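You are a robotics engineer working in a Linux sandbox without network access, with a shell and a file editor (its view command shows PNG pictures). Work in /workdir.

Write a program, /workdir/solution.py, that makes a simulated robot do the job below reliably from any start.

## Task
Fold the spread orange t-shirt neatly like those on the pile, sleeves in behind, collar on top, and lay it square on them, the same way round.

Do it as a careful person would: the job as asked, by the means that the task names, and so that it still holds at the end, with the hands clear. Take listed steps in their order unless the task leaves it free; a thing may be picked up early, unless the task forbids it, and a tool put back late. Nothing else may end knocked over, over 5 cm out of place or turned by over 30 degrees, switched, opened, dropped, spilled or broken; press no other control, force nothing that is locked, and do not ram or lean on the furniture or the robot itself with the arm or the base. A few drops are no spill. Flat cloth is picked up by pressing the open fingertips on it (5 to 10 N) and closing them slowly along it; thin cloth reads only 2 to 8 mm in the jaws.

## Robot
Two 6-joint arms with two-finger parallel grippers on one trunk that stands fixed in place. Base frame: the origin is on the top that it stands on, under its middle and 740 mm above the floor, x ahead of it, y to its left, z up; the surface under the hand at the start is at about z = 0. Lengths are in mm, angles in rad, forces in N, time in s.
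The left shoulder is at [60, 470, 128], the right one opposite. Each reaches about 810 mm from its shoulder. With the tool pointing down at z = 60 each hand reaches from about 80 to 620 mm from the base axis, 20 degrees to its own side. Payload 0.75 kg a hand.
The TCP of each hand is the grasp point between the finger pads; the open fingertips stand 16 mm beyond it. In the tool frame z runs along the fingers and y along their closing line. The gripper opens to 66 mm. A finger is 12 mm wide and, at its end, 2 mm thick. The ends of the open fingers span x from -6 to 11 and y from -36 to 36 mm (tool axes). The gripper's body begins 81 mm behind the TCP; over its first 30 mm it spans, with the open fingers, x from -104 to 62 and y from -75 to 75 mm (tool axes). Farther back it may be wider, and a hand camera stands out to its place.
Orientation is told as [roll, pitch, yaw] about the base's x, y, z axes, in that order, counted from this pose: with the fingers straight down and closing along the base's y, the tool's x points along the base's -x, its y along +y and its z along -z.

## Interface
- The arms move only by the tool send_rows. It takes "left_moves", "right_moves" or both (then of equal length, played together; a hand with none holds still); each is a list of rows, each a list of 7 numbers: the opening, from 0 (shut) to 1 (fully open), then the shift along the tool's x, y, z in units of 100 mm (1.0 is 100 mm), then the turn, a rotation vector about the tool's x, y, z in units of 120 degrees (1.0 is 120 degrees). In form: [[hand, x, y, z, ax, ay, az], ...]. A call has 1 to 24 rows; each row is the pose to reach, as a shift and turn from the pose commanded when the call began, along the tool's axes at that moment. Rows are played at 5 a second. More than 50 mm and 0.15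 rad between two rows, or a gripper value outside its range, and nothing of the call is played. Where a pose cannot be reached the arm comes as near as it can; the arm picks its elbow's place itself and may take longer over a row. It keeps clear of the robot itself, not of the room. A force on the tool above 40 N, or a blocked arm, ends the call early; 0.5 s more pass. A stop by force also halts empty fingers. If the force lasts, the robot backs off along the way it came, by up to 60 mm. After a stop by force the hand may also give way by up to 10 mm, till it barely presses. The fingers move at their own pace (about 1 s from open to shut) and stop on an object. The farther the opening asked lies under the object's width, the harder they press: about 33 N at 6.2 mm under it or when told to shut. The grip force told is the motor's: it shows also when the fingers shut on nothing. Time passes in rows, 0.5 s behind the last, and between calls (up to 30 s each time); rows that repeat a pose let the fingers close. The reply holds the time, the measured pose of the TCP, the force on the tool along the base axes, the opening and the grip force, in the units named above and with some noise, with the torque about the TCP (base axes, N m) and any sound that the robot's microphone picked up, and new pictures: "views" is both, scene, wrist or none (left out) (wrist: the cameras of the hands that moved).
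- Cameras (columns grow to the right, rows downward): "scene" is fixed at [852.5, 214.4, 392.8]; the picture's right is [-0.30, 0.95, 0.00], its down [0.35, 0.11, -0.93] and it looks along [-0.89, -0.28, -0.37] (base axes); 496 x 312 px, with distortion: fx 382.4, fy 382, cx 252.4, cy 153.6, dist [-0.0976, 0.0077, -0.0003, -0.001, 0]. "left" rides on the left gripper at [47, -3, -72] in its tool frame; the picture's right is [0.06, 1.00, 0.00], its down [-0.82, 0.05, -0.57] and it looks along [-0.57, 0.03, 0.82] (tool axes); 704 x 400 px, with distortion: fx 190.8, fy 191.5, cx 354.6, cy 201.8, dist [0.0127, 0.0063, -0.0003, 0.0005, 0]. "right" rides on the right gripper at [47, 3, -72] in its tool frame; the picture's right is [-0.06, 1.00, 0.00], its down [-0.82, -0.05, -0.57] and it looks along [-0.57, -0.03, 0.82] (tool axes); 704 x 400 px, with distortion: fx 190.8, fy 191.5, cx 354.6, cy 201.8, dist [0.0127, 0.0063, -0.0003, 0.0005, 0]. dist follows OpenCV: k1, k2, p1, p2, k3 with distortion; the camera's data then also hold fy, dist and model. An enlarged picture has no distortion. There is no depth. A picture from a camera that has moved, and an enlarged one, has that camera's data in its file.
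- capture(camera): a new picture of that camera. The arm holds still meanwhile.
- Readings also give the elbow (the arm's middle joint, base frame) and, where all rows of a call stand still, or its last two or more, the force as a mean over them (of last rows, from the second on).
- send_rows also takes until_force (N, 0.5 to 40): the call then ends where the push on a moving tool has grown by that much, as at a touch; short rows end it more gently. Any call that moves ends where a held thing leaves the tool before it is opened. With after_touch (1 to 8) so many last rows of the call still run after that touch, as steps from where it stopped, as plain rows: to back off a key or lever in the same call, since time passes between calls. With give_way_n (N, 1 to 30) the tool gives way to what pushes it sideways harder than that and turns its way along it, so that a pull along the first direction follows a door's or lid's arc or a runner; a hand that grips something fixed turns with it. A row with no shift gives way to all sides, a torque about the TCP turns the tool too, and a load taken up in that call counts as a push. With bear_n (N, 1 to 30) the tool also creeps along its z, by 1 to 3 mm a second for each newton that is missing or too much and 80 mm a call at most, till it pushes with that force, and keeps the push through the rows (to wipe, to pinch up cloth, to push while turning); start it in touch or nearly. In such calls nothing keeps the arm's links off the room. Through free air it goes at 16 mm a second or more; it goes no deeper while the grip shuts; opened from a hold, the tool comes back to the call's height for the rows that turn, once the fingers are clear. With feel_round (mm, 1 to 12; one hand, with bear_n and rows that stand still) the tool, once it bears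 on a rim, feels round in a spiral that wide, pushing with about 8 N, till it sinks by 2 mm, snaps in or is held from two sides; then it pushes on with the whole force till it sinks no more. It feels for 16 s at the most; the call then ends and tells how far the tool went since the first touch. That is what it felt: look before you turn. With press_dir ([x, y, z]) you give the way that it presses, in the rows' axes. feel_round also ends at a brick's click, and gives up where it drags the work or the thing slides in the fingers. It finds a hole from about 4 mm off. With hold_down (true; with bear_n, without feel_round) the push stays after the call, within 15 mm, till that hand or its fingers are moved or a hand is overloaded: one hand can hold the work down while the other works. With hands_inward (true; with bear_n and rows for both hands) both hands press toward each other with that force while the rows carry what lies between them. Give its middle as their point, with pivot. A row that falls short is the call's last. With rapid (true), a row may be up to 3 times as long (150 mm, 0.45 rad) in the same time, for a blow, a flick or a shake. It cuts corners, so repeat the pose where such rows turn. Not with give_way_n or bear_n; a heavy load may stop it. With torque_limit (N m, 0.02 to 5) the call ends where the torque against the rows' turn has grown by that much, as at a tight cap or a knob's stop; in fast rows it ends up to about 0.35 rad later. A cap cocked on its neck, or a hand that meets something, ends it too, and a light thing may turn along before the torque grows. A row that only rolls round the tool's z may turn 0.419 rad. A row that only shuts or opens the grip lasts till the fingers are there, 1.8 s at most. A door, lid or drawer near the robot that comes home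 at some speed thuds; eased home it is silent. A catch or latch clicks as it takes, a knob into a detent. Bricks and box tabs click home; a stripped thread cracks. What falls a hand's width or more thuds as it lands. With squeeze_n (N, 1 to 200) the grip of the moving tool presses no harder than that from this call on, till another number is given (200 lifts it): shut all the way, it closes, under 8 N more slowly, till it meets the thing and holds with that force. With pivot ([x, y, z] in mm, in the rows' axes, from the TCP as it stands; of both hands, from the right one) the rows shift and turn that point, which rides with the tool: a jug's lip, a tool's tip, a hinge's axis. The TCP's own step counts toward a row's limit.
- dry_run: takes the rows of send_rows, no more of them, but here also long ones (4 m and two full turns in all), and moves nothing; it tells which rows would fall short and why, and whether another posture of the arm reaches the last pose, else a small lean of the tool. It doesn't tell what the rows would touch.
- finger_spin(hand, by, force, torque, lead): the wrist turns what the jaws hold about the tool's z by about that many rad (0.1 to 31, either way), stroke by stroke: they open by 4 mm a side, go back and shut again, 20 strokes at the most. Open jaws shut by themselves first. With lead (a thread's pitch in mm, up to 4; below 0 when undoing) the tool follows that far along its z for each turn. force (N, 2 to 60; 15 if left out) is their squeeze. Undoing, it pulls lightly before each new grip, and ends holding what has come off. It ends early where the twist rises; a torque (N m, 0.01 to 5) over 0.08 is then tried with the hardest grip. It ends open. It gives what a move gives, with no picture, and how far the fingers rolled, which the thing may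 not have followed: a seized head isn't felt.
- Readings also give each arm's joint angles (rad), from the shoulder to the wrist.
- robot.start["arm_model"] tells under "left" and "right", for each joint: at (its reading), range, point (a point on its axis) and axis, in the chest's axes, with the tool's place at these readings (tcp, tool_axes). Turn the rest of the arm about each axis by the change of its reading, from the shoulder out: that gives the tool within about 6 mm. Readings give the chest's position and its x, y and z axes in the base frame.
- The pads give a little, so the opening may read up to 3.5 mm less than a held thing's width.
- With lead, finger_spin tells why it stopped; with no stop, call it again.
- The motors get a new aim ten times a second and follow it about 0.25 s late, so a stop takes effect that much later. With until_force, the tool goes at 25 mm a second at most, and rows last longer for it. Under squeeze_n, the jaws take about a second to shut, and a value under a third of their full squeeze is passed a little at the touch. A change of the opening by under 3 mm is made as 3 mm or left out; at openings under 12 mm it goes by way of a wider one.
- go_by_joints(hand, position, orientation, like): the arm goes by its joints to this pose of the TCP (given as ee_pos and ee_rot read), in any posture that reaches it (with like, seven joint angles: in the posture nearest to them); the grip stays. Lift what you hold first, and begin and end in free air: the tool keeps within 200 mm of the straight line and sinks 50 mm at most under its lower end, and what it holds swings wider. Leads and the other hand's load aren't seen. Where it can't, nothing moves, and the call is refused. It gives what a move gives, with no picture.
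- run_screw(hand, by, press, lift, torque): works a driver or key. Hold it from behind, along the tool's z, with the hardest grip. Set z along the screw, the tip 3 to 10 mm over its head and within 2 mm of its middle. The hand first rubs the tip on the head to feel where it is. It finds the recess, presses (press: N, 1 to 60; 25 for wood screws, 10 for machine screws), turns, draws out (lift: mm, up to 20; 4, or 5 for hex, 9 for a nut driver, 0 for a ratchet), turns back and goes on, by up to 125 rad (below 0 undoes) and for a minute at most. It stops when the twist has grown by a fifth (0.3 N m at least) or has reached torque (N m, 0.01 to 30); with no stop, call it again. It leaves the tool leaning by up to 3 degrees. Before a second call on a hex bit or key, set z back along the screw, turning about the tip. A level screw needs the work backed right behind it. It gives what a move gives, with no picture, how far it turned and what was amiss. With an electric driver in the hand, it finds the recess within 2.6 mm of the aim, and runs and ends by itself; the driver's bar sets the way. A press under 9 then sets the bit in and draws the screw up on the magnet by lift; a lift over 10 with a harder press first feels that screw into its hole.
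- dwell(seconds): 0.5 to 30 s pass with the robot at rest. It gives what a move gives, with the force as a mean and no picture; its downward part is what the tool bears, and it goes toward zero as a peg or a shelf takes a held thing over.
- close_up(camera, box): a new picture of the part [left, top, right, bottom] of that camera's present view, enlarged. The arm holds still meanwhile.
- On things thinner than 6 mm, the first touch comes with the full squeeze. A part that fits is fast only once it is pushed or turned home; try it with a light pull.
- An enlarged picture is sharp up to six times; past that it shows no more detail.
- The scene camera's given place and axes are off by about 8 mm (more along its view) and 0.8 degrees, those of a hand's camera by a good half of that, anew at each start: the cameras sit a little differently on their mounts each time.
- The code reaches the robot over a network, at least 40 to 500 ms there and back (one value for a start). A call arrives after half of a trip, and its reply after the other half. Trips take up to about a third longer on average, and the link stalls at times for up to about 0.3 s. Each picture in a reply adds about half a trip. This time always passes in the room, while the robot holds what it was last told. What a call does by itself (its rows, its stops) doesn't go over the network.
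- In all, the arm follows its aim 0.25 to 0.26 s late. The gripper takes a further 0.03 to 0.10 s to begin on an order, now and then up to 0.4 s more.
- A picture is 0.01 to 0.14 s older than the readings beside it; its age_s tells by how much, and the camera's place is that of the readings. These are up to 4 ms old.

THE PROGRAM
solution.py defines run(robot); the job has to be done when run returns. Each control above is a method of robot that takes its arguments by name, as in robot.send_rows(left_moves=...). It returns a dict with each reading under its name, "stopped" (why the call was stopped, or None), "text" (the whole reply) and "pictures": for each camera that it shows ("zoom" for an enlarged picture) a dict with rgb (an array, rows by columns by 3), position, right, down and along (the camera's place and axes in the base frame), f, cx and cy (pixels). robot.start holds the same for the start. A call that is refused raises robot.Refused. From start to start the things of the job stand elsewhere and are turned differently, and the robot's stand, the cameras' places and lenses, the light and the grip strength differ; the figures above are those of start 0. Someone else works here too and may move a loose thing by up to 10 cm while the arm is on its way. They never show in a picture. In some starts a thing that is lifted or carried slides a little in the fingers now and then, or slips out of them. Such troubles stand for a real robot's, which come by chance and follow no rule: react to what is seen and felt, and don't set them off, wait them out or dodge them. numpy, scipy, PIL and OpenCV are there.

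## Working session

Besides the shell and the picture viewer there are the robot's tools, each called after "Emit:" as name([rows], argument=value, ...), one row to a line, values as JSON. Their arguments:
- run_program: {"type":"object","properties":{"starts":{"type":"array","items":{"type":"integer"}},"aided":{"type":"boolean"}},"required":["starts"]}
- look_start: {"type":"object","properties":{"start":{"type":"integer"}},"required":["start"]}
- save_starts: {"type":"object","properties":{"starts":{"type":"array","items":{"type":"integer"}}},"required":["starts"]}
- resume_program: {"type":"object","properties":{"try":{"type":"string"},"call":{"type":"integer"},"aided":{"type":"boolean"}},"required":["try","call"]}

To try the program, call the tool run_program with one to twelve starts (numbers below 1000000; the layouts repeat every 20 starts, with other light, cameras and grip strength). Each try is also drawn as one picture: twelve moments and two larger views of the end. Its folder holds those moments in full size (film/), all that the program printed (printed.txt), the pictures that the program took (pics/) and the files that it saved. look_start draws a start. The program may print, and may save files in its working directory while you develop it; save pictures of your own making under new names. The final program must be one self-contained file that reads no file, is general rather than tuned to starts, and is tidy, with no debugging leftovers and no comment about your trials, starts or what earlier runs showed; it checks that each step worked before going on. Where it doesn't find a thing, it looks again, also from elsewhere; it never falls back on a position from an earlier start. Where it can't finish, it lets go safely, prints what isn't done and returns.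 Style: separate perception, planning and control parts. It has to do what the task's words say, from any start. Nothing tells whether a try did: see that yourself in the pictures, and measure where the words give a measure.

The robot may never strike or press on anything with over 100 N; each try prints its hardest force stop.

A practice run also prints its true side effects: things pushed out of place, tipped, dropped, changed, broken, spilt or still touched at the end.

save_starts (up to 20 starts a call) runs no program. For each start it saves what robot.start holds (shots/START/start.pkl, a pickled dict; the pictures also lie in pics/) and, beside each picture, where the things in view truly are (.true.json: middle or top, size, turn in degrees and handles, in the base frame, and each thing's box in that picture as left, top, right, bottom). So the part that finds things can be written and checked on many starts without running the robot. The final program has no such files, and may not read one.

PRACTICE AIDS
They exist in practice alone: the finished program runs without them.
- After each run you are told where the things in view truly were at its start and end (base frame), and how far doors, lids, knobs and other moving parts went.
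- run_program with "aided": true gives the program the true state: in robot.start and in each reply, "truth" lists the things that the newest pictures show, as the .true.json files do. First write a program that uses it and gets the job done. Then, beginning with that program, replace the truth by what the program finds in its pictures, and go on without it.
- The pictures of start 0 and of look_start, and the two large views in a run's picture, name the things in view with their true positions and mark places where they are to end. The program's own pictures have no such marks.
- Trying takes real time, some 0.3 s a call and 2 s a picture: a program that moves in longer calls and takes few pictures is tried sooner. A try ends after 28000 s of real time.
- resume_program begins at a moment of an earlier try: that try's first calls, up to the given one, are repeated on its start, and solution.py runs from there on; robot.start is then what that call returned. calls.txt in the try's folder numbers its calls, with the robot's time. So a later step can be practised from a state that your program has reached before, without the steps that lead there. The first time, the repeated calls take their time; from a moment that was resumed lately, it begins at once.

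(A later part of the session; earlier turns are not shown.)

View /workdir/dev/v.png

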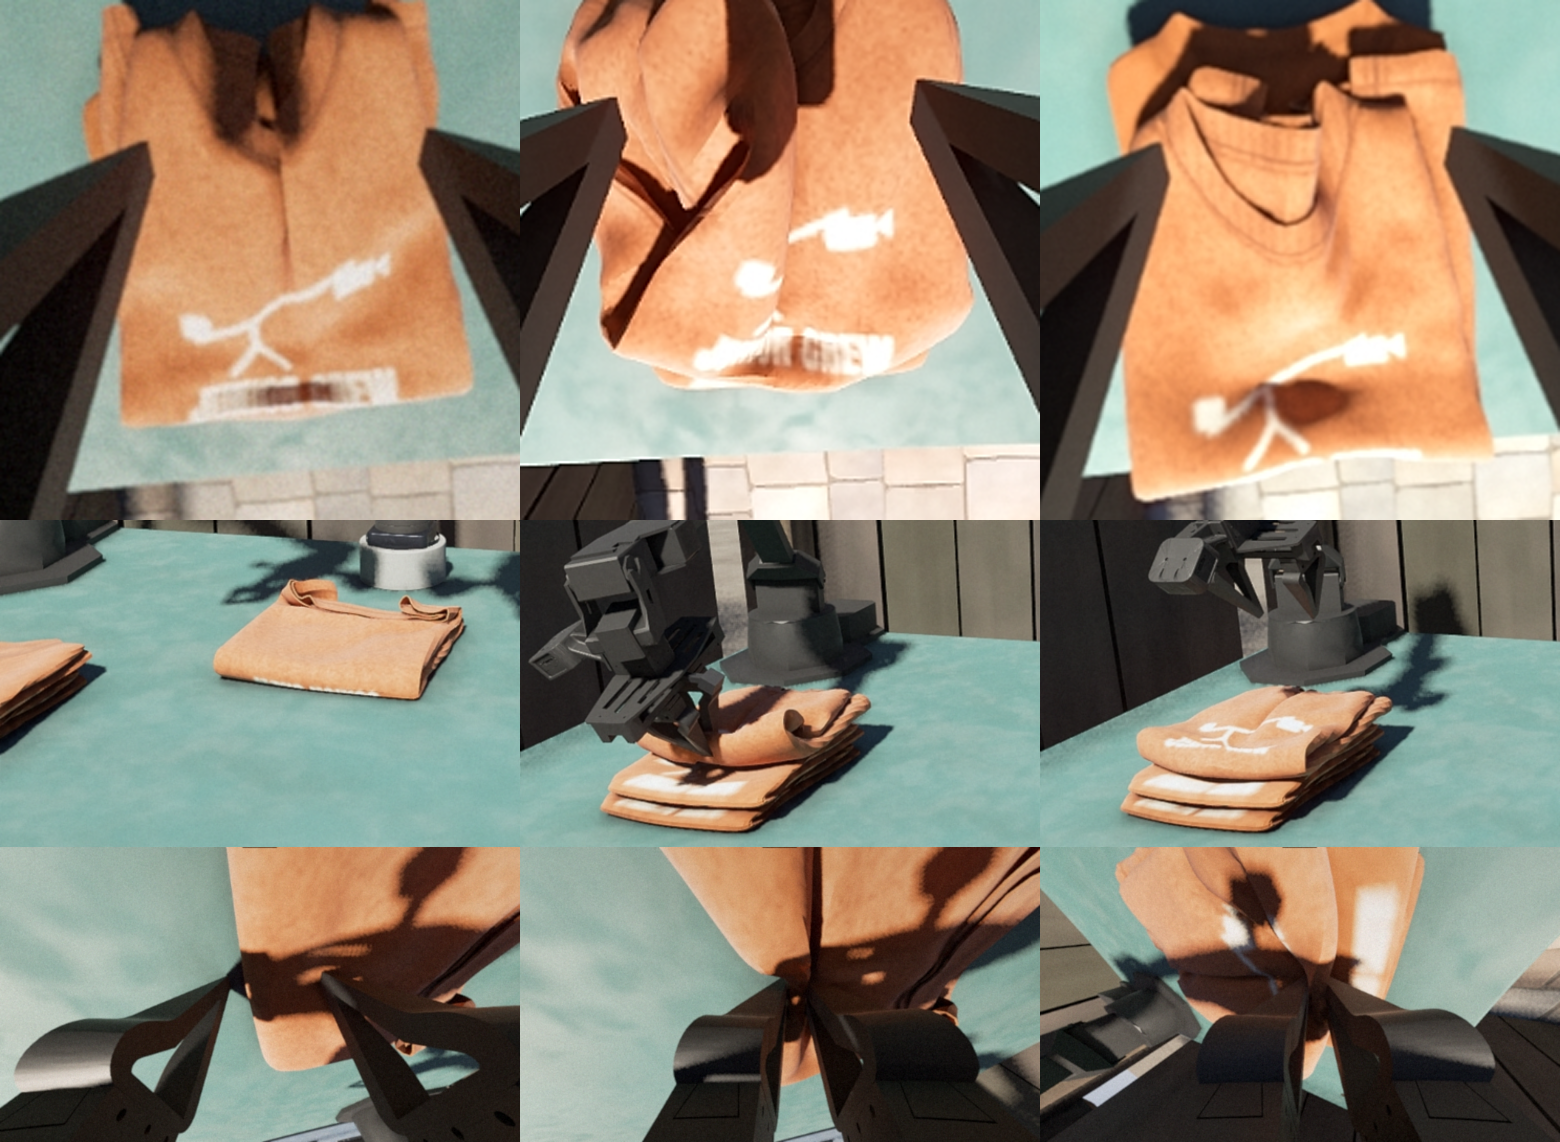

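```bash
cd /workdir; ls; ls dev runs; wc dev/*.py; cat dev/lib0.py
```

```text
dev
log.pkl
pics
runs
shots
solution.py
start0
dev:
e2.py
e3.py
e4.py
e5.py
e6.py
e7.py
e8.py
lib0.py
m.py
mock.py
mont.py
scenes_a.png
scenes_b.png
t.py
top.py
v.png
v2.png

runs:
002_start1
003_start4
004_start14
005_start14
006_start14
006_start4
007_start4
008_start4
009_start11
009_start14
009_start17
009_start18
009_start4
   16    55   956 dev/e2.py
   25    78  1216 dev/e3.py
    5     7   346 dev/e4.py
   15    31   721 dev/e5.py
   10    15   533 dev/e6.py
   18    36  1139 dev/e7.py
   30    61  2290 dev/e8.py
  233  1016 16022 dev/lib0.py
   12    44   732 dev/m.py
   22    66  1288 dev/mock.py
   13    28   667 dev/mont.py
   16    43   960 dev/t.py
   26    54  1336 dev/top.py
  441  1534 28206 total
import numpy as np, time, pickle
from scipy.spatial.transform import Rotation as Rot
HANDS=('left','right')
DOWN=np.diag([-1.,1,-1]); UP=np.array([0,0,1.]); TIP=16.
def rotv(v): return Rot.from_rotvec(v).as_matrix()
def logr(R): return Rot.from_matrix(R).as_rotvec()
def rpy(r): return Rot.from_euler('xyz',r).as_matrix()@DOWN
def unit(v): v=np.asarray(v,float); return v/np.linalg.norm(v)
def v3(xy,z=0.): return np.array([xy[0],xy[1],z],float)
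def dirv(a): return np.array([np.cos(a),np.sin(a)])
def tool(yaw,lean=(0,0)):
    """fingers point toward horizontal direction of lean, by |lean| rad"""
    return rotv([lean[1],-lean[0],0])@rotv([0,0,yaw])@DOWN
class Kin:
    J=[0,1,3,4,5,6]
    def __init__(s,m,chest):
        s.at=np.array(m['at'])[s.J]; s.range=np.array(m['range'])[s.J]
        s.pt=np.array(m['point'])[s.J]+chest; s.ax=np.array([unit(m['axis'][j]) for j in s.J])
        s.tcp=np.array(m['tcp'])+chest; s.R=Rot.from_matrix(np.array(m['tool_axes']).T).as_matrix()
    def fk(s,q,jac=False):
        R=np.eye(3);t=np.zeros(3);A=[];P=[]
        for Rj,a,p in zip(rotv(s.ax*(q-s.at)[:,None]),s.ax,s.pt):
            A.append(R@a);P.append(R@p+t)
            t=t+R@(p-Rj@p);R=R@Rj
        p=R@s.tcp+t
        if jac:
            A=np.array(A); return p,R@s.R,np.hstack([np.cross(A,p-np.array(P)),A]).T
        return p,R@s.R
    def ik(s,p,R,q):
        q=q.copy(); W=np.array([1,1,1,200,200,200.])
        for _ in range(40):
            p1,R1,J=s.fk(q,True); e=np.r_[p-p1,logr(R@R1.T)]*W
            if np.linalg.norm(e)<0.05: break
            J=J*W[:,None]; d=np.linalg.solve(J.T@J+30*np.eye(6),J.T@e)
            q=np.clip(q+d*min(1,0.4/np.abs(d).max()),s.range[:,0]+0.02,s.range[:,1]-0.02)
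        return q,np.linalg.norm(e)
class Arms:
    def __init__(s,robot):
        s.r=robot; s.last=robot.start; s.log=[]
        am=robot.start.get('arm_model') or AM
        s.kin={h:Kin(am[h],np.array([0,0,128.])) for h in HANDS}
        s.cmd={h:s.pose(h) for h in HANDS}
        s.g={h:(s.last[h+'_finger_gap']/66 if s.last[h+'_finger_force']<5 else 0.) for h in HANDS}
        s.g={h:min(1.,g) for h,g in s.g.items()}
        s.truth={}; s.note(s.last)
    def note(s,r):
        for t in r.get('truth',[]):
            if t['name']=='orange t-shirt': s.truth['shirt']=t
            elif t['centre'][2]>20: s.truth['pile']=t
    def pose(s,h): return np.array(s.last[h+'_ee_pos']),rpy(s.last[h+'_ee_rot'])
    def q(s,h): return np.array(s.last[h+'_joint angles'])[Kin.J]
    def play(s,paths,tag='',**kw):
        n=len(next(iter(paths.values()))); views=kw.pop('views',None)
        for a in range(0,n,24):
            args={}
            for h,path in paths.items():
                p0,R0=s.cmd[h]; q=s.q(h); qs=[]; bad=0
                for p,R,g in path[a:a+24]:
                    q,e=aik(h,p,R); qs.append(q)
                    if margin(h,p,R)<-0.03 and not bad: bad=1; print('!!UNREACH',tag,h,np.round(p),round(e,1),np.round(q,2))
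                args[h+'_moves']=[[float(np.clip(g,0,1)),*map(float,R0.T@(p-p0)/100),*map(float,logr(R0.T@R)/np.radians(120))] for p,R,g in path[a:a+24]]
                p,R,g=path[a:a+24][-1]; s.cmd[h]=(p,R); s.g[h]=g
                s.log.append(dict(h=h,q0=s.q(h),qs=np.array(qs),kw=dict(kw),tag=tag))
            t=time.time()
            if views and a+24>=n: kw['views']=views
            s.last=s.r.send_rows(**args,**kw); s.note(s.last)
            for k,h in enumerate(paths):
                s.log[k-len(paths)]['q1']=s.q(h)
                p,R=s.pose(h)
                print(f"{s.last['t']:6.1f} {tag:8s} {h[0]} cmd",np.round(s.cmd[h][0]),'err',np.round(p-s.cmd[h][0],1),np.round(logr(R@s.cmd[h][1].T),3),'F',s.last.get(h+'_mean force',s.last[h+'_force']),'gap',s.last[h+'_finger_gap'],s.last['stopped'] or '','real',round(time.time()-t,1))
            for l in s.last['text'].split('\n'):
                if not l.startswith(('t:','left_','right_','chest','left joints','right joints','truth')): print('   >>',l[:300])
        return s.last
    def move(s,tg,grip=None,step=35.,n=None,**kw):
        N=1
        for h,(p,R) in tg.items():
            p0,R0=s.cmd[h]
            N=max(N,int(np.ceil(np.linalg.norm(np.array(p)-p0)/step)),int(np.ceil(np.linalg.norm(logr(R0.T@R))/0.14)))
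        N=max(N,n or 0); paths={}
        for h,(p,R) in tg.items():
            p0,R0=s.cmd[h]; g0=s.g[h]; g1=g0 if grip is None else grip; w=logr(R0.T@R)
            paths[h]=[(p0+(np.array(p)-p0)*k/N,R0@rotv(w*k/N),g0+(g1-g0)*k/N) for k in range(1,N+1)]
        return s.play(paths,**kw)
    def resync(s,hs=HANDS):
        for h in hs: s.cmd[h]=(s.pose(h)[0],s.cmd[h][1])
    def save(s): pickle.dump(s.log,open('log.pkl','wb')); print(' '*3000)
def frame(t):
    """origin at neck, u toward the hem, v toward own corner 0's side"""
    c=np.array(t['own_corners'])[:,:2]; n=np.array(t['neck'][:2]); u=unit((c[0]+c[1])/2-n)
    return n,u,np.array([-u[1],u[0]])
def at_tip(xyz,R): return (np.asarray(xyz,float)-TIP*R[:,2],R)
def press(A,tg,opening,force=6,views=None,h0=25):
    """tg: hand->(xy,R)"""
    hov={h:at_tip(v3(xy,h0),R) for h,(xy,R) in tg.items()}
    A.move(hov,grip=opening,tag='hover'); A.resync(tg)
    A.move({h:at_tip(v3(xy,h0-18),R) for h,(xy,R) in tg.items()},n=2,tag='low')
    A.move({h:A.cmd[h] for h in tg},n=7,bear_n=force,tag='bear',views=views)
def close(A,shift,force=6,n=7,views=None):
    A.move({h:(A.cmd[h][0]+v3(d),A.cmd[h][1]) for h,d in shift.items()},grip=0,n=n,bear_n=force,tag='close',views=views)
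AM={'left': {'at': [0.73042, 0.20438, 0.0, 1.37864, 0.00035, 1.57429, 0.72484], 'range': [[-3.05433, 3.05433], [-1.81514, 1.22173], [0.0, 0.0], [0.03491, 3.10669], [-3.05433, 3.05433], [-1.8326, 2.19911], [-3.05433, 3.05433]], 'point': [[60.0, 470.0, -48.0], [60.0, 470.0, 0.0], [60.0, 470.0, 0.0], [148.8, 390.5, 281.7], [297.8, 257.0, 279.2], [372.2, 190.3, 278.0], [371.0, 191.4, 173.3]], 'axis': [[0.0, 0.0, -1.0], [0.6672, 0.7449, 0.0], [0.0, 0.0, 0.0], [0.6672, 0.7449, 0.0], [-0.7448, 0.6671, 0.0123], [0.6672, 0.7449, -0.0004], [0.012, -0.0103, 0.9999]], 'slides': [False, False, False, False, False, False, False], 'tcp': [369.9, 192.4, 78.3], 'tool_axes': [[-0.9999, 0.0048, 0.0113], [0.0049, 0.9999, 0.0102], [-0.0112, 0.0103, -0.9999]]}, 'right': {'at': [0.91438, 0.32323, 0.0, 1.20829, 0.00192, 1.627, 0.91001], 'range': [[-3.05433, 3.05433], [-1.81514, 1.22173], [0.0, 0.0], [0.03491, 3.10669], [-3.05433, 3.05433], [-1.8326, 2.19911], [-3.05433, 3.05433]], 'point': [[60.0, -470.0, -48.0], [60.0, -470.0, 0.0], [60.0, -470.0, 0.0], [152.6, -349.8, 265.6], [274.6, -191.5, 273.4], [335.6, -112.3, 277.3], [334.4, -113.6, 172.6]], 'axis': [[0.0, 0.0, 1.0], [-0.7921, 0.6103, 0.0], [0.0, 0.0, 0.0], [-0.7921, 0.6103, 0.0], [0.6099, 0.7915, 0.0392], [-0.7922, 0.6103, 0.0019], [-0.0118, -0.0122, -0.9999]], 'slides': [False, False, False, False, False, False, False], 'tcp': [333.3, -114.8, 77.6], 'tool_axes': [[-0.9999, -0.0035, 0.011], [-0.0036, 0.9999, -0.0122], [-0.011, -0.0122, -0.9999]]}}
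def proj(p,X):
    R=np.array([p['right'],p['down'],p['along']]); c=(np.asarray(X,float)-np.array(p['position']))@R.T
    x=c[...,0]/c[...,2];y=c[...,1]/c[...,2]; r=x*x+y*y; g=1+p['dist'][0]*r
    return np.stack([p['f']*x*g+p['cx'],p['f']*y*g+p['cy']],-1)
SC={}
def zoom(A,lo,hi):
    if not SC: SC.update(A.r.start.get('pictures',{}).get('scene') or A.r.capture(camera='scene')['pictures']['scene'])
    uv=proj(SC,[[x,y,z] for x in(lo[0],hi[0]) for y in(lo[1],hi[1]) for z in(lo[2],hi[2])])
    a=np.clip(uv.min(0),0,[480,300]); b=np.clip(uv.max(0),a+8,[495,311])
    r=A.r.close_up(camera='scene',box=[int(a[0]),int(a[1]),int(b[0]),int(b[1])]); A.note(r)
    t=A.truth.get('shirt',{}); print('   TRUTH',{k:(np.round(v).astype(int).tolist() if k!='lies_open' else v) for k,v in t.items() if k in('centre','corners','own_corners','neck','top_z','lies_open')},{k:v for k,v in t.items() if k not in('name','box','corners','centre','own_corners','neck','top_z','lies_open')})

SG={'left':-1.,'right':1.}
def aik(h,p,R):
    s=SG[h]; d=p-199.7*R[:,2]-np.array([60,-470*s,128.]); a,b=305.9,300.
    psi=np.arctan2(d[1],d[0]); D=np.linalg.norm(d)
    be=np.arccos(np.clip((D*D-a*a-b*b)/(2*a*b),-1,1)); up=np.arctan2(np.hypot(d[0],d[1]),d[2])-np.arctan2(b*np.sin(be),a+b*np.cos(be))
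    f=np.array([np.cos(psi)*np.sin(up+be),np.sin(psi)*np.sin(up+be),np.cos(up+be)]); n=np.array([-np.sin(psi),np.cos(psi),0]); z=R[:,2]
    n1=unit(np.cross(f,z))
    q=np.array([s*psi,up-0.196,be+0.196,s*np.arctan2(np.cross(n,n1)@f,n@n1),np.arccos(np.clip(f@z,-1,1)),s*np.arctan2(np.cross(n1,R[:,1])@z,n1@R[:,1])])
    return q,D
def margin(h,p,R):
    q,D=aik(h,p,R)
    return min((596-D)/300,1.17-q[1],2.12-q[4],q[4]-0.25,2.98-abs(q[5]),2.98-abs(q[3]),3.0-q[2])
def need_pitch(h,poses,lo=0.):
    """poses: list of (tip,R); smallest pitch about the closing line that reaches all"""
    for a in np.arange(lo,1.0,0.05):
        if all(margin(h,*at_tip(t,R@rotv([0,-a,0])))>0 for t,R in poses): return a
    print('!! no pitch',h); return max(np.arange(lo,.85,.05),key=lambda a:min(margin(h,*at_tip(t,pit(R,a))) for t,R in poses))
def pit(R,a): return R@rotv([0,-a,0])
def lookpose(h,xy,z,yaw=0,pitch=0.45):
    p=v3(xy,z); R=pit(tool(yaw),-pitch); S=np.array([60,-470*SG[h],z])
    while margin(h,p,R)<0: p=p+5*unit(S-p)
    return p,R
def ang(d): return np.arctan2(d[1],d[0])
def rot2(a): return np.array([[np.cos(a),-np.sin(a)],[np.sin(a),np.cos(a)]])
def slide(A,pts,yaw,c0,c1,turn,Z,spread=4,h0=25,force=3,opening=1.,lo=0):
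    mid=sum(pts.values())/len(pts)
    def P(h,f):
        p=pts[h]+(unit(pts[h]-mid)*spread*min(1,6*f) if len(pts)>1 else 0)
        return v3(c0+(c1-c0)*f+rot2(turn*f)@(p-c0)), tool(yaw[h]+turn*f)
    N=int(min(24,max(6,abs(turn)/0.1,max(np.linalg.norm(P(h,1)[0]-P(h,0)[0]) for h in pts)/18)))
    F=np.linspace(0,1,N+1)
    pt={h:need_pitch(h,[P(h,f) for f in F]+[(P(h,f)[0]+[0,0,70],P(h,f)[1]) for f in(0,1)],lo) for h in pts}; print('pitch',pt)
    Q=lambda h,f,z=0: at_tip(P(h,f)[0]+[0,0,z],pit(P(h,f)[1],pt[h]))
    A.move({h:Q(h,0,70) for h in pts},tag='over')
    press(A,{h:(P(h,0)[0],Q(h,0)[1]) for h in pts},opening,force=force,h0=h0)
    off={h:A.cmd[h][0]-Q(h,0)[0] for h in pts}
    A.play({h:[(Q(h,f)[0]+off[h],Q(h,f)[1],opening) for f in F[1:]] for h in pts},bear_n=force,tag='turn')
    A.move({h:(A.cmd[h][0]+[0,0,70],A.cmd[h][1]) for h in pts},tag='up'); A.resync(pts)
    t=A.truth['shirt']; T=lambda p: [*(c1+rot2(turn)@(np.array(p[:2])-c0)),p[2]]
    A.truth['shirt']=dict(t,neck=T(t['neck']),centre=T(t['centre']),own_corners=[T(p) for p in t['own_corners']],corners=[T(p) for p in t['corners']])
    Z()
def look(A,c,Z=None):
    A.move({'left':lookpose('left',(c[0],c[1]+165),170,-1.4,.3),'right':lookpose('right',(c[0],c[1]-165),170,1.4,.3)},grip=1,views='wrist',tag='look',step=48)
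    if Z: Z()
def fold(A,G,line,out,Z,opening=0.65,lean=0.7,zend=18,k=0.7,lo=0,h0=25,N=12,gap=0.45):
    """G: hand->(inner finger xy, outward closing dir); line: point on fold line; out: unit normal toward flap"""
    w=opening*33; yaw={}; pt={}; tw={}
    r={h:(G[h][0]-line)@out for h in G}
    def pose(h,f,p0):
        th=np.pi*f; xy=p0-out*r[h]*(1-np.cos(th)); z=k*r[h]*np.sin(th)+zend*f
        return v3(xy,z),tool(yaw[h]-2*tw[h]*f,rot2(-tw[h])@out*lean*f)
    for h,(g,d) in G.items():
        e=np.array([-d[1],d[0]]); e=e*np.sign(e@(g-[60,-470*SG[h]])); yaw[h]=ang(e)
        tw[h]=np.arcsin(out[0]*d[1]-out[1]*d[0])
        ps=[pose(h,f,g) for f in np.linspace(0,1,9)]
        pt[h]=need_pitch(h,ps+[(v3(g+w*d,60),tool(yaw[h])),(ps[-1][0]-50*ps[-1][1][:,2]+[0,0,20],ps[-1][1])],lo)
    print('pitch',pt)
    R={h:pit(tool(yaw[h]),pt[h]) for h in G}
    A.move({h:at_tip(v3(g+w*d,60),R[h]) for h,(g,d) in G.items()},grip=opening,tag='over',step=48)
    press(A,{h:(g+w*d,R[h]) for h,(g,d) in G.items()},opening,force=5,views='wrist',h0=h0)
    close(A,{h:-d*w for h,(g,d) in G.items()},force=5,n=6); Z()
    A.resync(G)
    p0={h:(A.pose(h)[0]+TIP*R[h][:,2])[:2] for h in G}
    for a,b in((0,.5),(.5,1)):
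        A.play({h:[(*at_tip(pose(h,f,p0[h])[0],pit(pose(h,f,p0[h])[1],pt[h])),0.) for f in np.linspace(a,b,N//2+1)[1:]] for h in G},tag='fold')
        if a==0: Z()
    A.move({h:A.cmd[h] for h in G},grip=gap,n=1,tag='open')
    A.move({h:(A.cmd[h][0]-50*A.cmd[h][1][:,2]+[0,0,20],A.cmd[h][1]) for h in G},n=3,tag='away')
def low_tip(xyz,R,g):
    """pose with the lower fingertip's inner edge at xyz"""
    y=R[:,1]*-np.sign(R[2,1]); return (np.asarray(xyz,float)-TIP*R[:,2]-33*g*y,R)
def tipz(A,h):
    p,R=A.pose(h); y=R[:,1]*-np.sign(R[2,1]); return np.round(p+TIP*R[:,2]+A.last[h+'_finger_gap']/2*y,1)
def dn(A,h): return [float(x) for x in A.cmd[h][1].T@-UP]
def fold2(A,G,out,Z,lean=0.7,lean0=0.,zend=18,k=0.7,lo=0,h0=25,N=12,gap=0.45,force=5,keep=1.,wipe=0,spread=0,lp=1.,dec=1):
    """G: hand->(inner finger xy, outward closing dir, opening, radius)"""
    yaw={}; pt={}; mid=sum(g[0] for g in G.values())/len(G); side=np.array([-out[1],out[0]])
    def pose(h,f,p0):
        g,d,o,r=G[h]; th=np.pi*f; xy=p0-out*r*(1-np.cos(th))+side*np.sign((g-mid)@side)*spread*min(1,4*f); z=k*r*np.sin(th)+zend*f
        return v3(xy,z),tool(yaw[h],out*lean*min(1,f*lp)-d*lean0*(1-dec*f))
    for h,(g,d,o,r) in G.items():
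        e=np.array([-d[1],d[0]]); e=e*np.sign(e@(g-[60,-470*SG[h]])); yaw[h]=ang(e)
        ps=[pose(h,f,g) for f in np.linspace(0,1,9)]
        pt[h]=need_pitch(h,ps+[(v3(g+33*o*d,z),ps[0][1]) for z in(-8,60)]+[(ps[-1][0]-50*ps[-1][1][:,2]+[0,0,20],ps[-1][1])],lo)
    print('pitch',pt)
    R={h:pit(pose(h,0,G[h][0])[1],pt[h]) for h in G}
    for h in G: A.g[h]=G[h][2]
    A.move({h:at_tip(v3(g+33*o*d,60),R[h]) for h,(g,d,o,r) in G.items()},tag='over',step=48)
    press(A,{h:(g+33*o*d,R[h]) for h,(g,d,o,r) in G.items()},None,force=force,views='wrist',h0=h0)
    close(A,{h:-d*33*o*keep for h,(g,d,o,r) in G.items()},force=force,n=6); Z()
    A.resync(G)
    p0={h:(A.pose(h)[0]+TIP*R[h][:,2])[:2] for h in G}
    for a,b in((0,.5),(.5,1)):
        A.play({h:[(*at_tip(pose(h,f,p0[h])[0],pit(pose(h,f,p0[h])[1],pt[h])),0.) for f in np.linspace(a,b,N//2+1)[1:]] for h in G},tag='fold')
        if a==0: Z()
    P={}
    for h in G:
        p,R=A.cmd[h]; w=-v3(out)*wipe
        P[h]=[(p,R,gap)]*3+[(p+w*f,R,gap) for f in((.5,1) if wipe else ())]+[(p+w+((wipe-50)*R[:,2]+[0,0,20+wipe])*f,R,gap) for f in(.33,.67,1)]
    A.play(P,tag='away')
def transfer(A,E,u,Z,Z2,depth=45,lean0=0.15,opening=1.,keep=1.,force=8):
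    h='right'; pile=A.truth['pile']; pc=np.array(pile['centre'][:2]); pu=dirv(np.radians(pile['yaw']-90))
    yaw=ang(u)+np.pi/2; g=E-depth*u; R=tool(yaw,-u*lean0); w=33*opening
    pt=need_pitch(h,[(v3(g+w*u,z),R) for z in(-5,80)]); R=pit(R,pt); print('pitch',pt)
    A.move({h:at_tip(v3(g+w*u,80),R),'left':lookpose('left',(300,260),170,-1.4,.1)},grip=opening,tag='over',step=48)
    press(A,{h:(g+w*u,R)},opening,force=force,views='wrist',h0=42)
    close(A,{h:-u*w*keep},force=force,n=7,views='wrist'); Z(); A.resync([h])
    A.move({h:at_tip(v3(g+[-10,-15],110),tool(yaw))},step=25,tag='lift'); Z()
    S=pc-190*pu
    A.move({h:at_tip(v3(g*.3+S*.7,262),tool(yaw-0.8))},step=30,tag='lift2')
    y1=ang(pu)-np.pi/2
    A.move({h:at_tip(v3(S,262),tool(y1))},tag='spin'); Z2()
    A.move({h:at_tip(v3(S+40*pu,215),tool(y1))},tag='dip',step=25)
    A.move({h:at_tip(v3(pc-70*pu,195),tool(y1))},tag='sweep',step=25); Z2()
    A.move({h:at_tip(v3(pc+80*pu,64),tool(y1,-0.4*pu))},tag='lay',step=20,views='wrist'); Z2()
    A.move({h:A.cmd[h]},grip=0.7,tag='open',n=2)
    A.move({h:at_tip(v3(pc+100*pu,130),tool(y1,-0.2*pu))},tag='away',step=25)
    A.move({h:lookpose(h,pc-40*pu,190,0,0.4)},grip=1,tag='look',views='wrist'); Z2()
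def layout(A):
    C=[(374,69),(364,116),(356,129),(341,117),(351,167),(352,139),(390,55),(333,154),(385,120),(331,111),(332,112),(345,103),(365,117),(332,110),(367,160),(353,155),(352,106),(362,118),(374,144),(363,143)]
    return int(np.argmin(np.linalg.norm(np.array(C)-A.truth['shirt']['centre'][:2],axis=1)))
```

```bash
cd /workdir; cat dev/e8.py; cat dev/mock.py; cat dev/top.py; cat dev/m.py; nproc; free -g
```

```text
def run(robot):
    A=Arms(robot)
    var={4:0,11:1,14:2,17:3,18:4}[layout(A)]
    Z=lambda: zoom(A,(150,-160,0),(480,280,40)); N=lambda:0
    n,u,v=frame(A.truth['shirt']); a0=ang(u)
    slide(A,{'left':n+130*u+120*v,'right':n+280*u-120*v},{'left':a0,'right':a0+np.pi/2},n+220*u,np.array([320,55.]),-np.pi/2-a0,Z)
    n,u,v=frame(A.truth['shirt'])
    kw=[dict(lean=0.95,zend=28,lp=1.2),dict(lean=0.7,zend=18,wipe=30),dict(lean=0.95,zend=28,lp=1.2,wipe=30),dict(lean=0.95,zend=28,lp=1.2,wipe=30),dict(lean=0.4,zend=18,wipe=40)][var]
    o,dp=((0.65,33),(0.65,33),(0.65,33),(0.48,24),(0.48,24))[var]
    for side in(-1,1):
        out=side*v; c=np.array(A.truth['shirt']['own_corners'])[:,:2]; hem,tip=(c[0],c[3]) if side>0 else (c[1],c[2])
        fold2(A,{'left':(tip+14*u-(dp+7)*out,out,o,252-dp-7-107),'right':(hem-35*u-dp*out,out,o,166-dp-99)},out,N,**kw)
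        look(A,(320,55),Z)
    n,u,v=frame(A.truth['shirt']); a0=ang(u)
    Z=lambda: zoom(A,(150,-130,0),(560,130,100))
    slide(A,{'left':n+70*u+40*v,'right':n+350*u-55*v},{'left':a0,'right':a0+np.pi/2},n+220*u,np.array([342,0.]),-a0+0.02,Z,h0=40,opening=0.8,lo=0.3)
    c=np.array(A.truth['shirt']['corners'])[:,:2]; c=c[np.argsort(-c[:,0])][:2]; c=c[np.argsort(-c[:,1])]; hem=c.mean(0)
    n=np.array(A.truth['shirt']['neck'][:2]); u=unit(hem-n); v=np.array([-u[1],u[0]]); L=np.linalg.norm(hem-n)/2
    if np.linalg.norm(c[0]-c[1])>250: c=np.array([hem+93*v,hem-93*v])
    G={}
    for h,p,s in(('left',c[0],1),('right',c[1],-1)):
        dg=unit(u+s*v)
        G[h]=[(p-54*u-22*s*v,u,0.7,L-54),(p-35*u-18*s*v,u,0.7,L-35),(p-42*dg,dg,0.75,L-30),(p-18*u-32*s*v,s*v,0.65,L-18),(p-35*u-12*s*v,u,0.7,L-35)][var]
    kw=[dict(lo=.5),dict(lo=.45,lean0=.15,keep=0),dict(lo=.45,lean0=.12,keep=.7),dict(lean0=.3,lo=0.0,lean=.8,dec=0),dict(lo=.4,lean0=.08,keep=.5)][var]
    fold2(A,G,u,Z,zend=32,h0=32,N=16,k=0.65,force=8,spread=5,**kw)
    look(A,(250,0),Z)
    c=np.array(A.truth['shirt']['corners'])[:,:2]; c=c[np.argsort(-c[:,0])]; E=c[:2].mean(0); u=unit(E-c[2:].mean(0))
    if E[0]>450: E=E-217*u
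    transfer(A,E,u,lambda: zoom(A,(130,-100,0),(360,100,130)),lambda: zoom(A,(230,-400,0),(560,-200,240)),**[dict(),dict(keep=0),dict(depth=35,opening=.8),dict(depth=72,lean0=0,keep=0),dict(lean0=.3,depth=40)][var])
    A.save()
import sys,json,pickle,numpy as np; sys.path.insert(0,'/workdir')
import solution as S
class M:
    def __init__(s,i):
        s.start=pickle.load(open(f'/workdir/shots/{i}/start.pkl','rb')); s.start['truth']=json.load(open(f'/workdir/shots/{i}/pics/000_scene.true.json'))['things']; s.s=dict(s.start); s.s.pop('truth')
        if len(sys.argv)>2:
            l=[l for l in open(sys.argv[2]) if 'TRUTH' in l][int(sys.argv[3])]; s.start['truth'][0]=dict(eval(l.split('TRUTH')[1].split('}')[0]+'}'),name='orange t-shirt')
    def send_rows(s,**k):
        s.s=dict(s.s)
        for h in S.HANDS:
            if h+'_moves' in k:
                rows=np.array([[0]*7]+k[h+'_moves'])
                for a,b in zip(rows,rows[1:]):
                    assert np.linalg.norm(a[1:4]-b[1:4])<=0.5,'step'
                    assert np.linalg.norm(S.logr(S.rotv(a[4:]*2.0944).T@S.rotv(b[4:]*2.0944)))<=0.15,'turn'
                r=rows[-1]; R=S.rpy(s.s[h+'_ee_rot']); p=np.array(s.s[h+'_ee_pos'])+R@r[1:4]*100; R=R@S.rotv(r[4:]*np.radians(120))
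                s.s[h+'_ee_pos']=list(p); s.s[h+'_ee_rot']=list(S.Rot.from_matrix(R@S.DOWN).as_euler('xyz')); n=len(rows)
        s.s['t']+=0.5+0.2*n
        return s.s
    def close_up(s,**k): return s.s
    capture=close_up
S.run(M(int(sys.argv[1])))
import pickle,json,numpy as np,cv2
def proj(p,X):
    R=np.array([p['right'],p['down'],p['along']]); c=(X-np.array(p['position']))@R.T
    z=np.maximum(c[...,2],1e-3); x=c[...,0]/z;y=c[...,1]/z
    k1,k2,p1,p2,k3=p.get('dist',[0]*5); r=x*x+y*y; g=1+k1*r+k2*r*r
    u=p['f']*(x*g+2*p1*x*y+p2*(r+2*x*x))+p['cx']; v=p.get('fy',p['f'])*(y*g+p1*(r+2*y*y)+2*p2*x*y)+p['cy']
    bad=(c[...,2]<1)|(r>6)
    return np.where(bad,-1,u),np.where(bad,-1,v)
def top(p,s=2.,z=3):
    xs=np.arange(-100,750,s); ys=np.arange(-650,650,s)
    X=np.stack([*np.meshgrid(xs,ys,indexing='ij'),np.full((len(xs),len(ys)),z)],-1)
    u,v=proj(p,X)
    return cv2.remap(p['rgb'],u.astype('f4'),v.astype('f4'),cv2.INTER_LINEAR)
def load(f):
    p=json.load(open(f.replace('.png','.json'))); p['rgb']=cv2.imread(f)[...,::-1].copy(); return p
if __name__=='__main__':
    rows=[]
    for i in (2,4,9,17):
        s=pickle.load(open(f'shots/{i}/start.pkl','rb')); t=json.load(open(f'shots/{i}/pics/000_scene.true.json'))['things'][0]
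        r=[]
        for c in('scene','left','right'):
            im=top(s['pictures'][c],2.5)
            for q in t['own_corners']+[t['neck']]: cv2.circle(im,(int((q[1]+650)/2.5),int((q[0]+100)/2.5)),2,(0,0,255),-1)
            r.append(im)
        rows.append(np.hstack(r))
    cv2.imwrite('dev/v.png',np.vstack(rows)[...,::-1])
import sys,cv2,numpy as np
# m.py out cols width files...
out,cols,w=sys.argv[1],int(sys.argv[2]),int(sys.argv[3])
ims=[]
for f in sys.argv[4:]:
    im=cv2.imread(f); h=int(im.shape[0]*w/im.shape[1]); im=cv2.resize(im,(w,h),interpolation=cv2.INTER_AREA if w<im.shape[1] else cv2.INTER_CUBIC)
    lab='/'.join(f.split('/')[-3:]).replace('/pics','').replace('.png','').replace('runs/','')
    cv2.putText(im,lab,(3,13),0,0.42,(0,0,0),3);cv2.putText(im,lab,(3,13),0,0.42,(0,255,255),1); ims.append(im)
H=max(i.shape[0] for i in ims)
ims=[np.pad(i,((0,H-i.shape[0]),(0,0),(0,0))) for i in ims]
while len(ims)%cols: ims.append(np.zeros_like(ims[0]))
cv2.imwrite(out,np.vstack([np.hstack(ims[k:k+cols]) for k in range(0,len(ims),cols)]))
2
               total        used        free      shared  buff/cache   available
Mem:               3           0           3           0           0           3
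Swap:              0           0           0
```

```bash
cd /workdir; ls runs/009_start4 runs/009_start4/pics runs/009_start4/film; cat runs/009_start4/calls.txt | cut -c1-120 | tail -40
```

```text
runs/009_start4:
calls.txt
film
film.png
log.pkl
pics
printed.txt
solution.py

runs/009_start4/film:
00_0s.png
01_11s.png
02_23s.png
03_29s.png
04_41s.png
05_54s.png
06_68s.png
07_79s.png
08_92s.png
09_97s.png
10_109s.png
11_122s.png

runs/009_start4/pics:
000_left.json
000_left.png
000_right.json
000_right.png
000_scene.json
000_scene.png
009_zoom.json
009_zoom.png
014_left.json
014_left.png
014_right.json
014_right.png
021_left.json
021_left.png
021_right.json
021_right.png
022_zoom.json
022_zoom.png
027_left.json
027_left.png
027_right.json
027_right.png
034_left.json
034_left.png
034_right.json
034_right.png
035_zoom.json
035_zoom.png
044_zoom.json
044_zoom.png
049_left.json
049_left.png
049_right.json
049_right.png
052_zoom.json
052_zoom.png
054_zoom.json
054_zoom.png
059_left.json
059_left.png
059_right.json
059_right.png
060_zoom.json
060_zoom.png
065_right.json
065_right.png
066_right.json
066_right.png
068_zoom.json
068_zoom.png
070_zoom.json
070_zoom.png
074_zoom.json
074_zoom.png
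078_zoom.json
078_zoom.png
079_right.json
079_right.png
080_zoom.json
080_zoom.png
084_right.json
084_right.png
085_zoom.json
085_zoom.png
27 50.4 s close_up
28 53.5 s send_rows
29 55.0 s send_rows
30 56.2 s send_rows
31 58.4 s send_rows
32 62.4 s send_rows
33 63.6 s send_rows
34 63.8 s close_up
35 67.1 s send_rows
36 68.1 s send_rows
37 69.3 s send_rows
38 71.5 s send_rows
39 73.7 s send_rows
40 73.9 s close_up
41 76.4 s send_rows
42 76.7 s close_up
43 79.2 s send_rows
44 85.9 s send_rows
45 88.5 s send_rows
46 89.0 s close_up
47 90.7 s send_rows
48 91.9 s send_rows
49 93.0 s send_rows
50 95.2 s send_rows
51 97.5 s send_rows
52 97.9 s close_up
53 99.8 s send_rows
54 100.0 s close_up
55 102.7 s send_rows
56 106.9 s send_rows
57 107.2 s close_up
58 108.6 s send_rows
59 110.2 s send_rows
60 110.5 s close_up
61 113.5 s send_rows
62 113.9 s close_up
63 116.6 s send_rows
64 118.0 s send_rows
65 121.2 s send_rows
66 121.5 s close_up
```

View /workdir/start0/pics/000_scene.png

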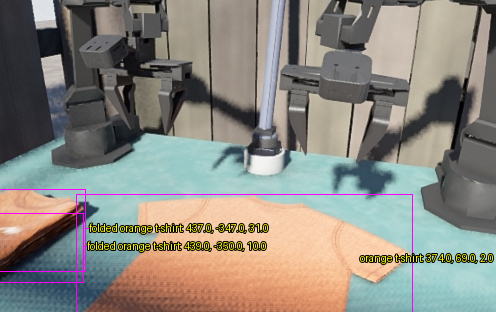

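View /workdir/runs/009_start4/film.png

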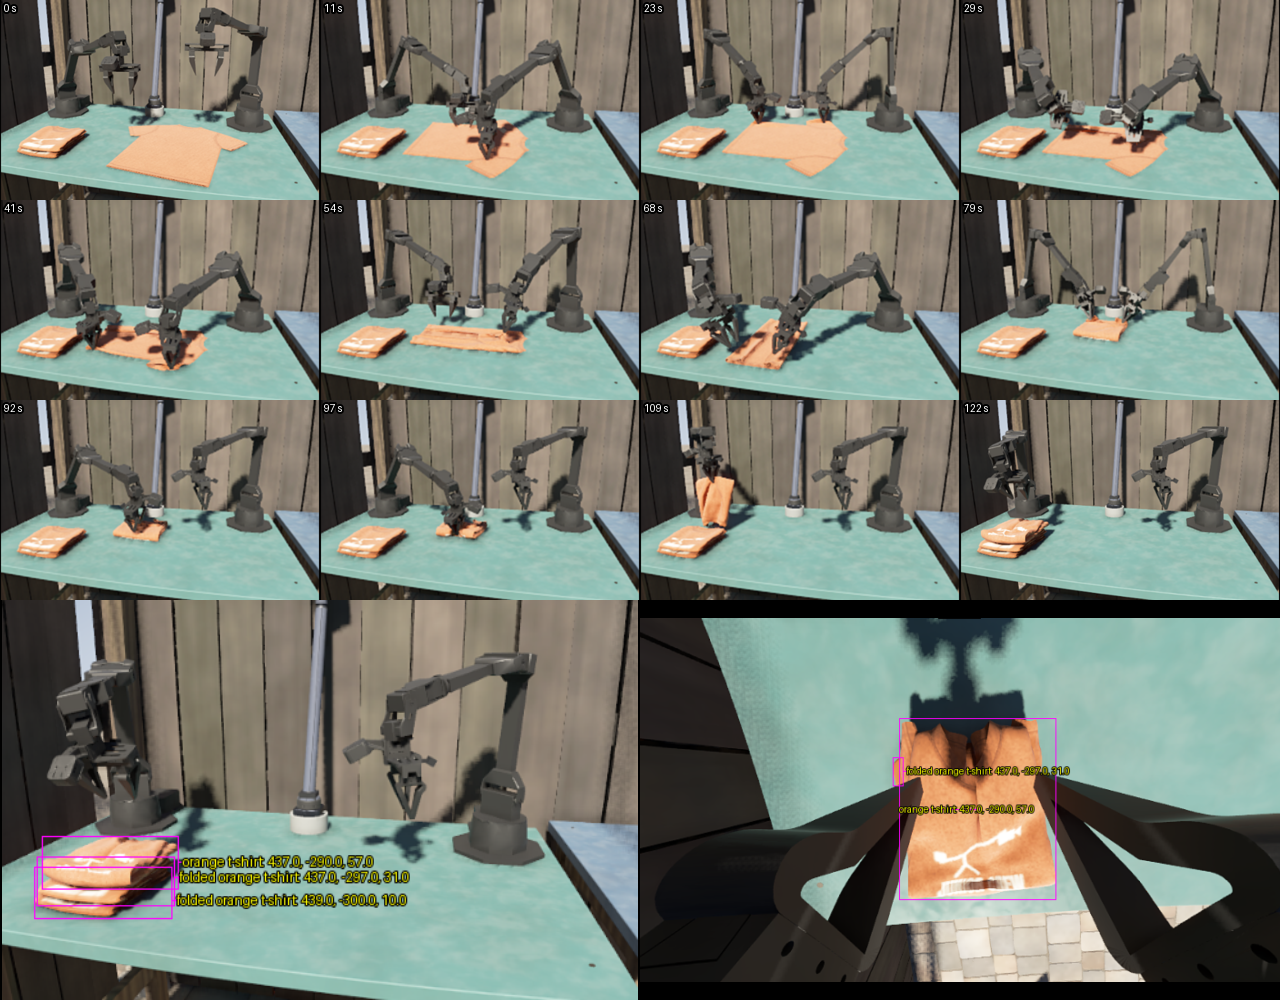

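```bash
cd /workdir; P=runs/009_start4/pics; python3 dev/m.py dev/v.png 3 560 $P/035_zoom.png $P/044_zoom.png $P/060_zoom.png $P/068_zoom.png $P/070_zoom.png $P/074_zoom.png $P/078_zoom.png $P/080_zoom.png $P/084_right.png
```

```text
(no output)
```

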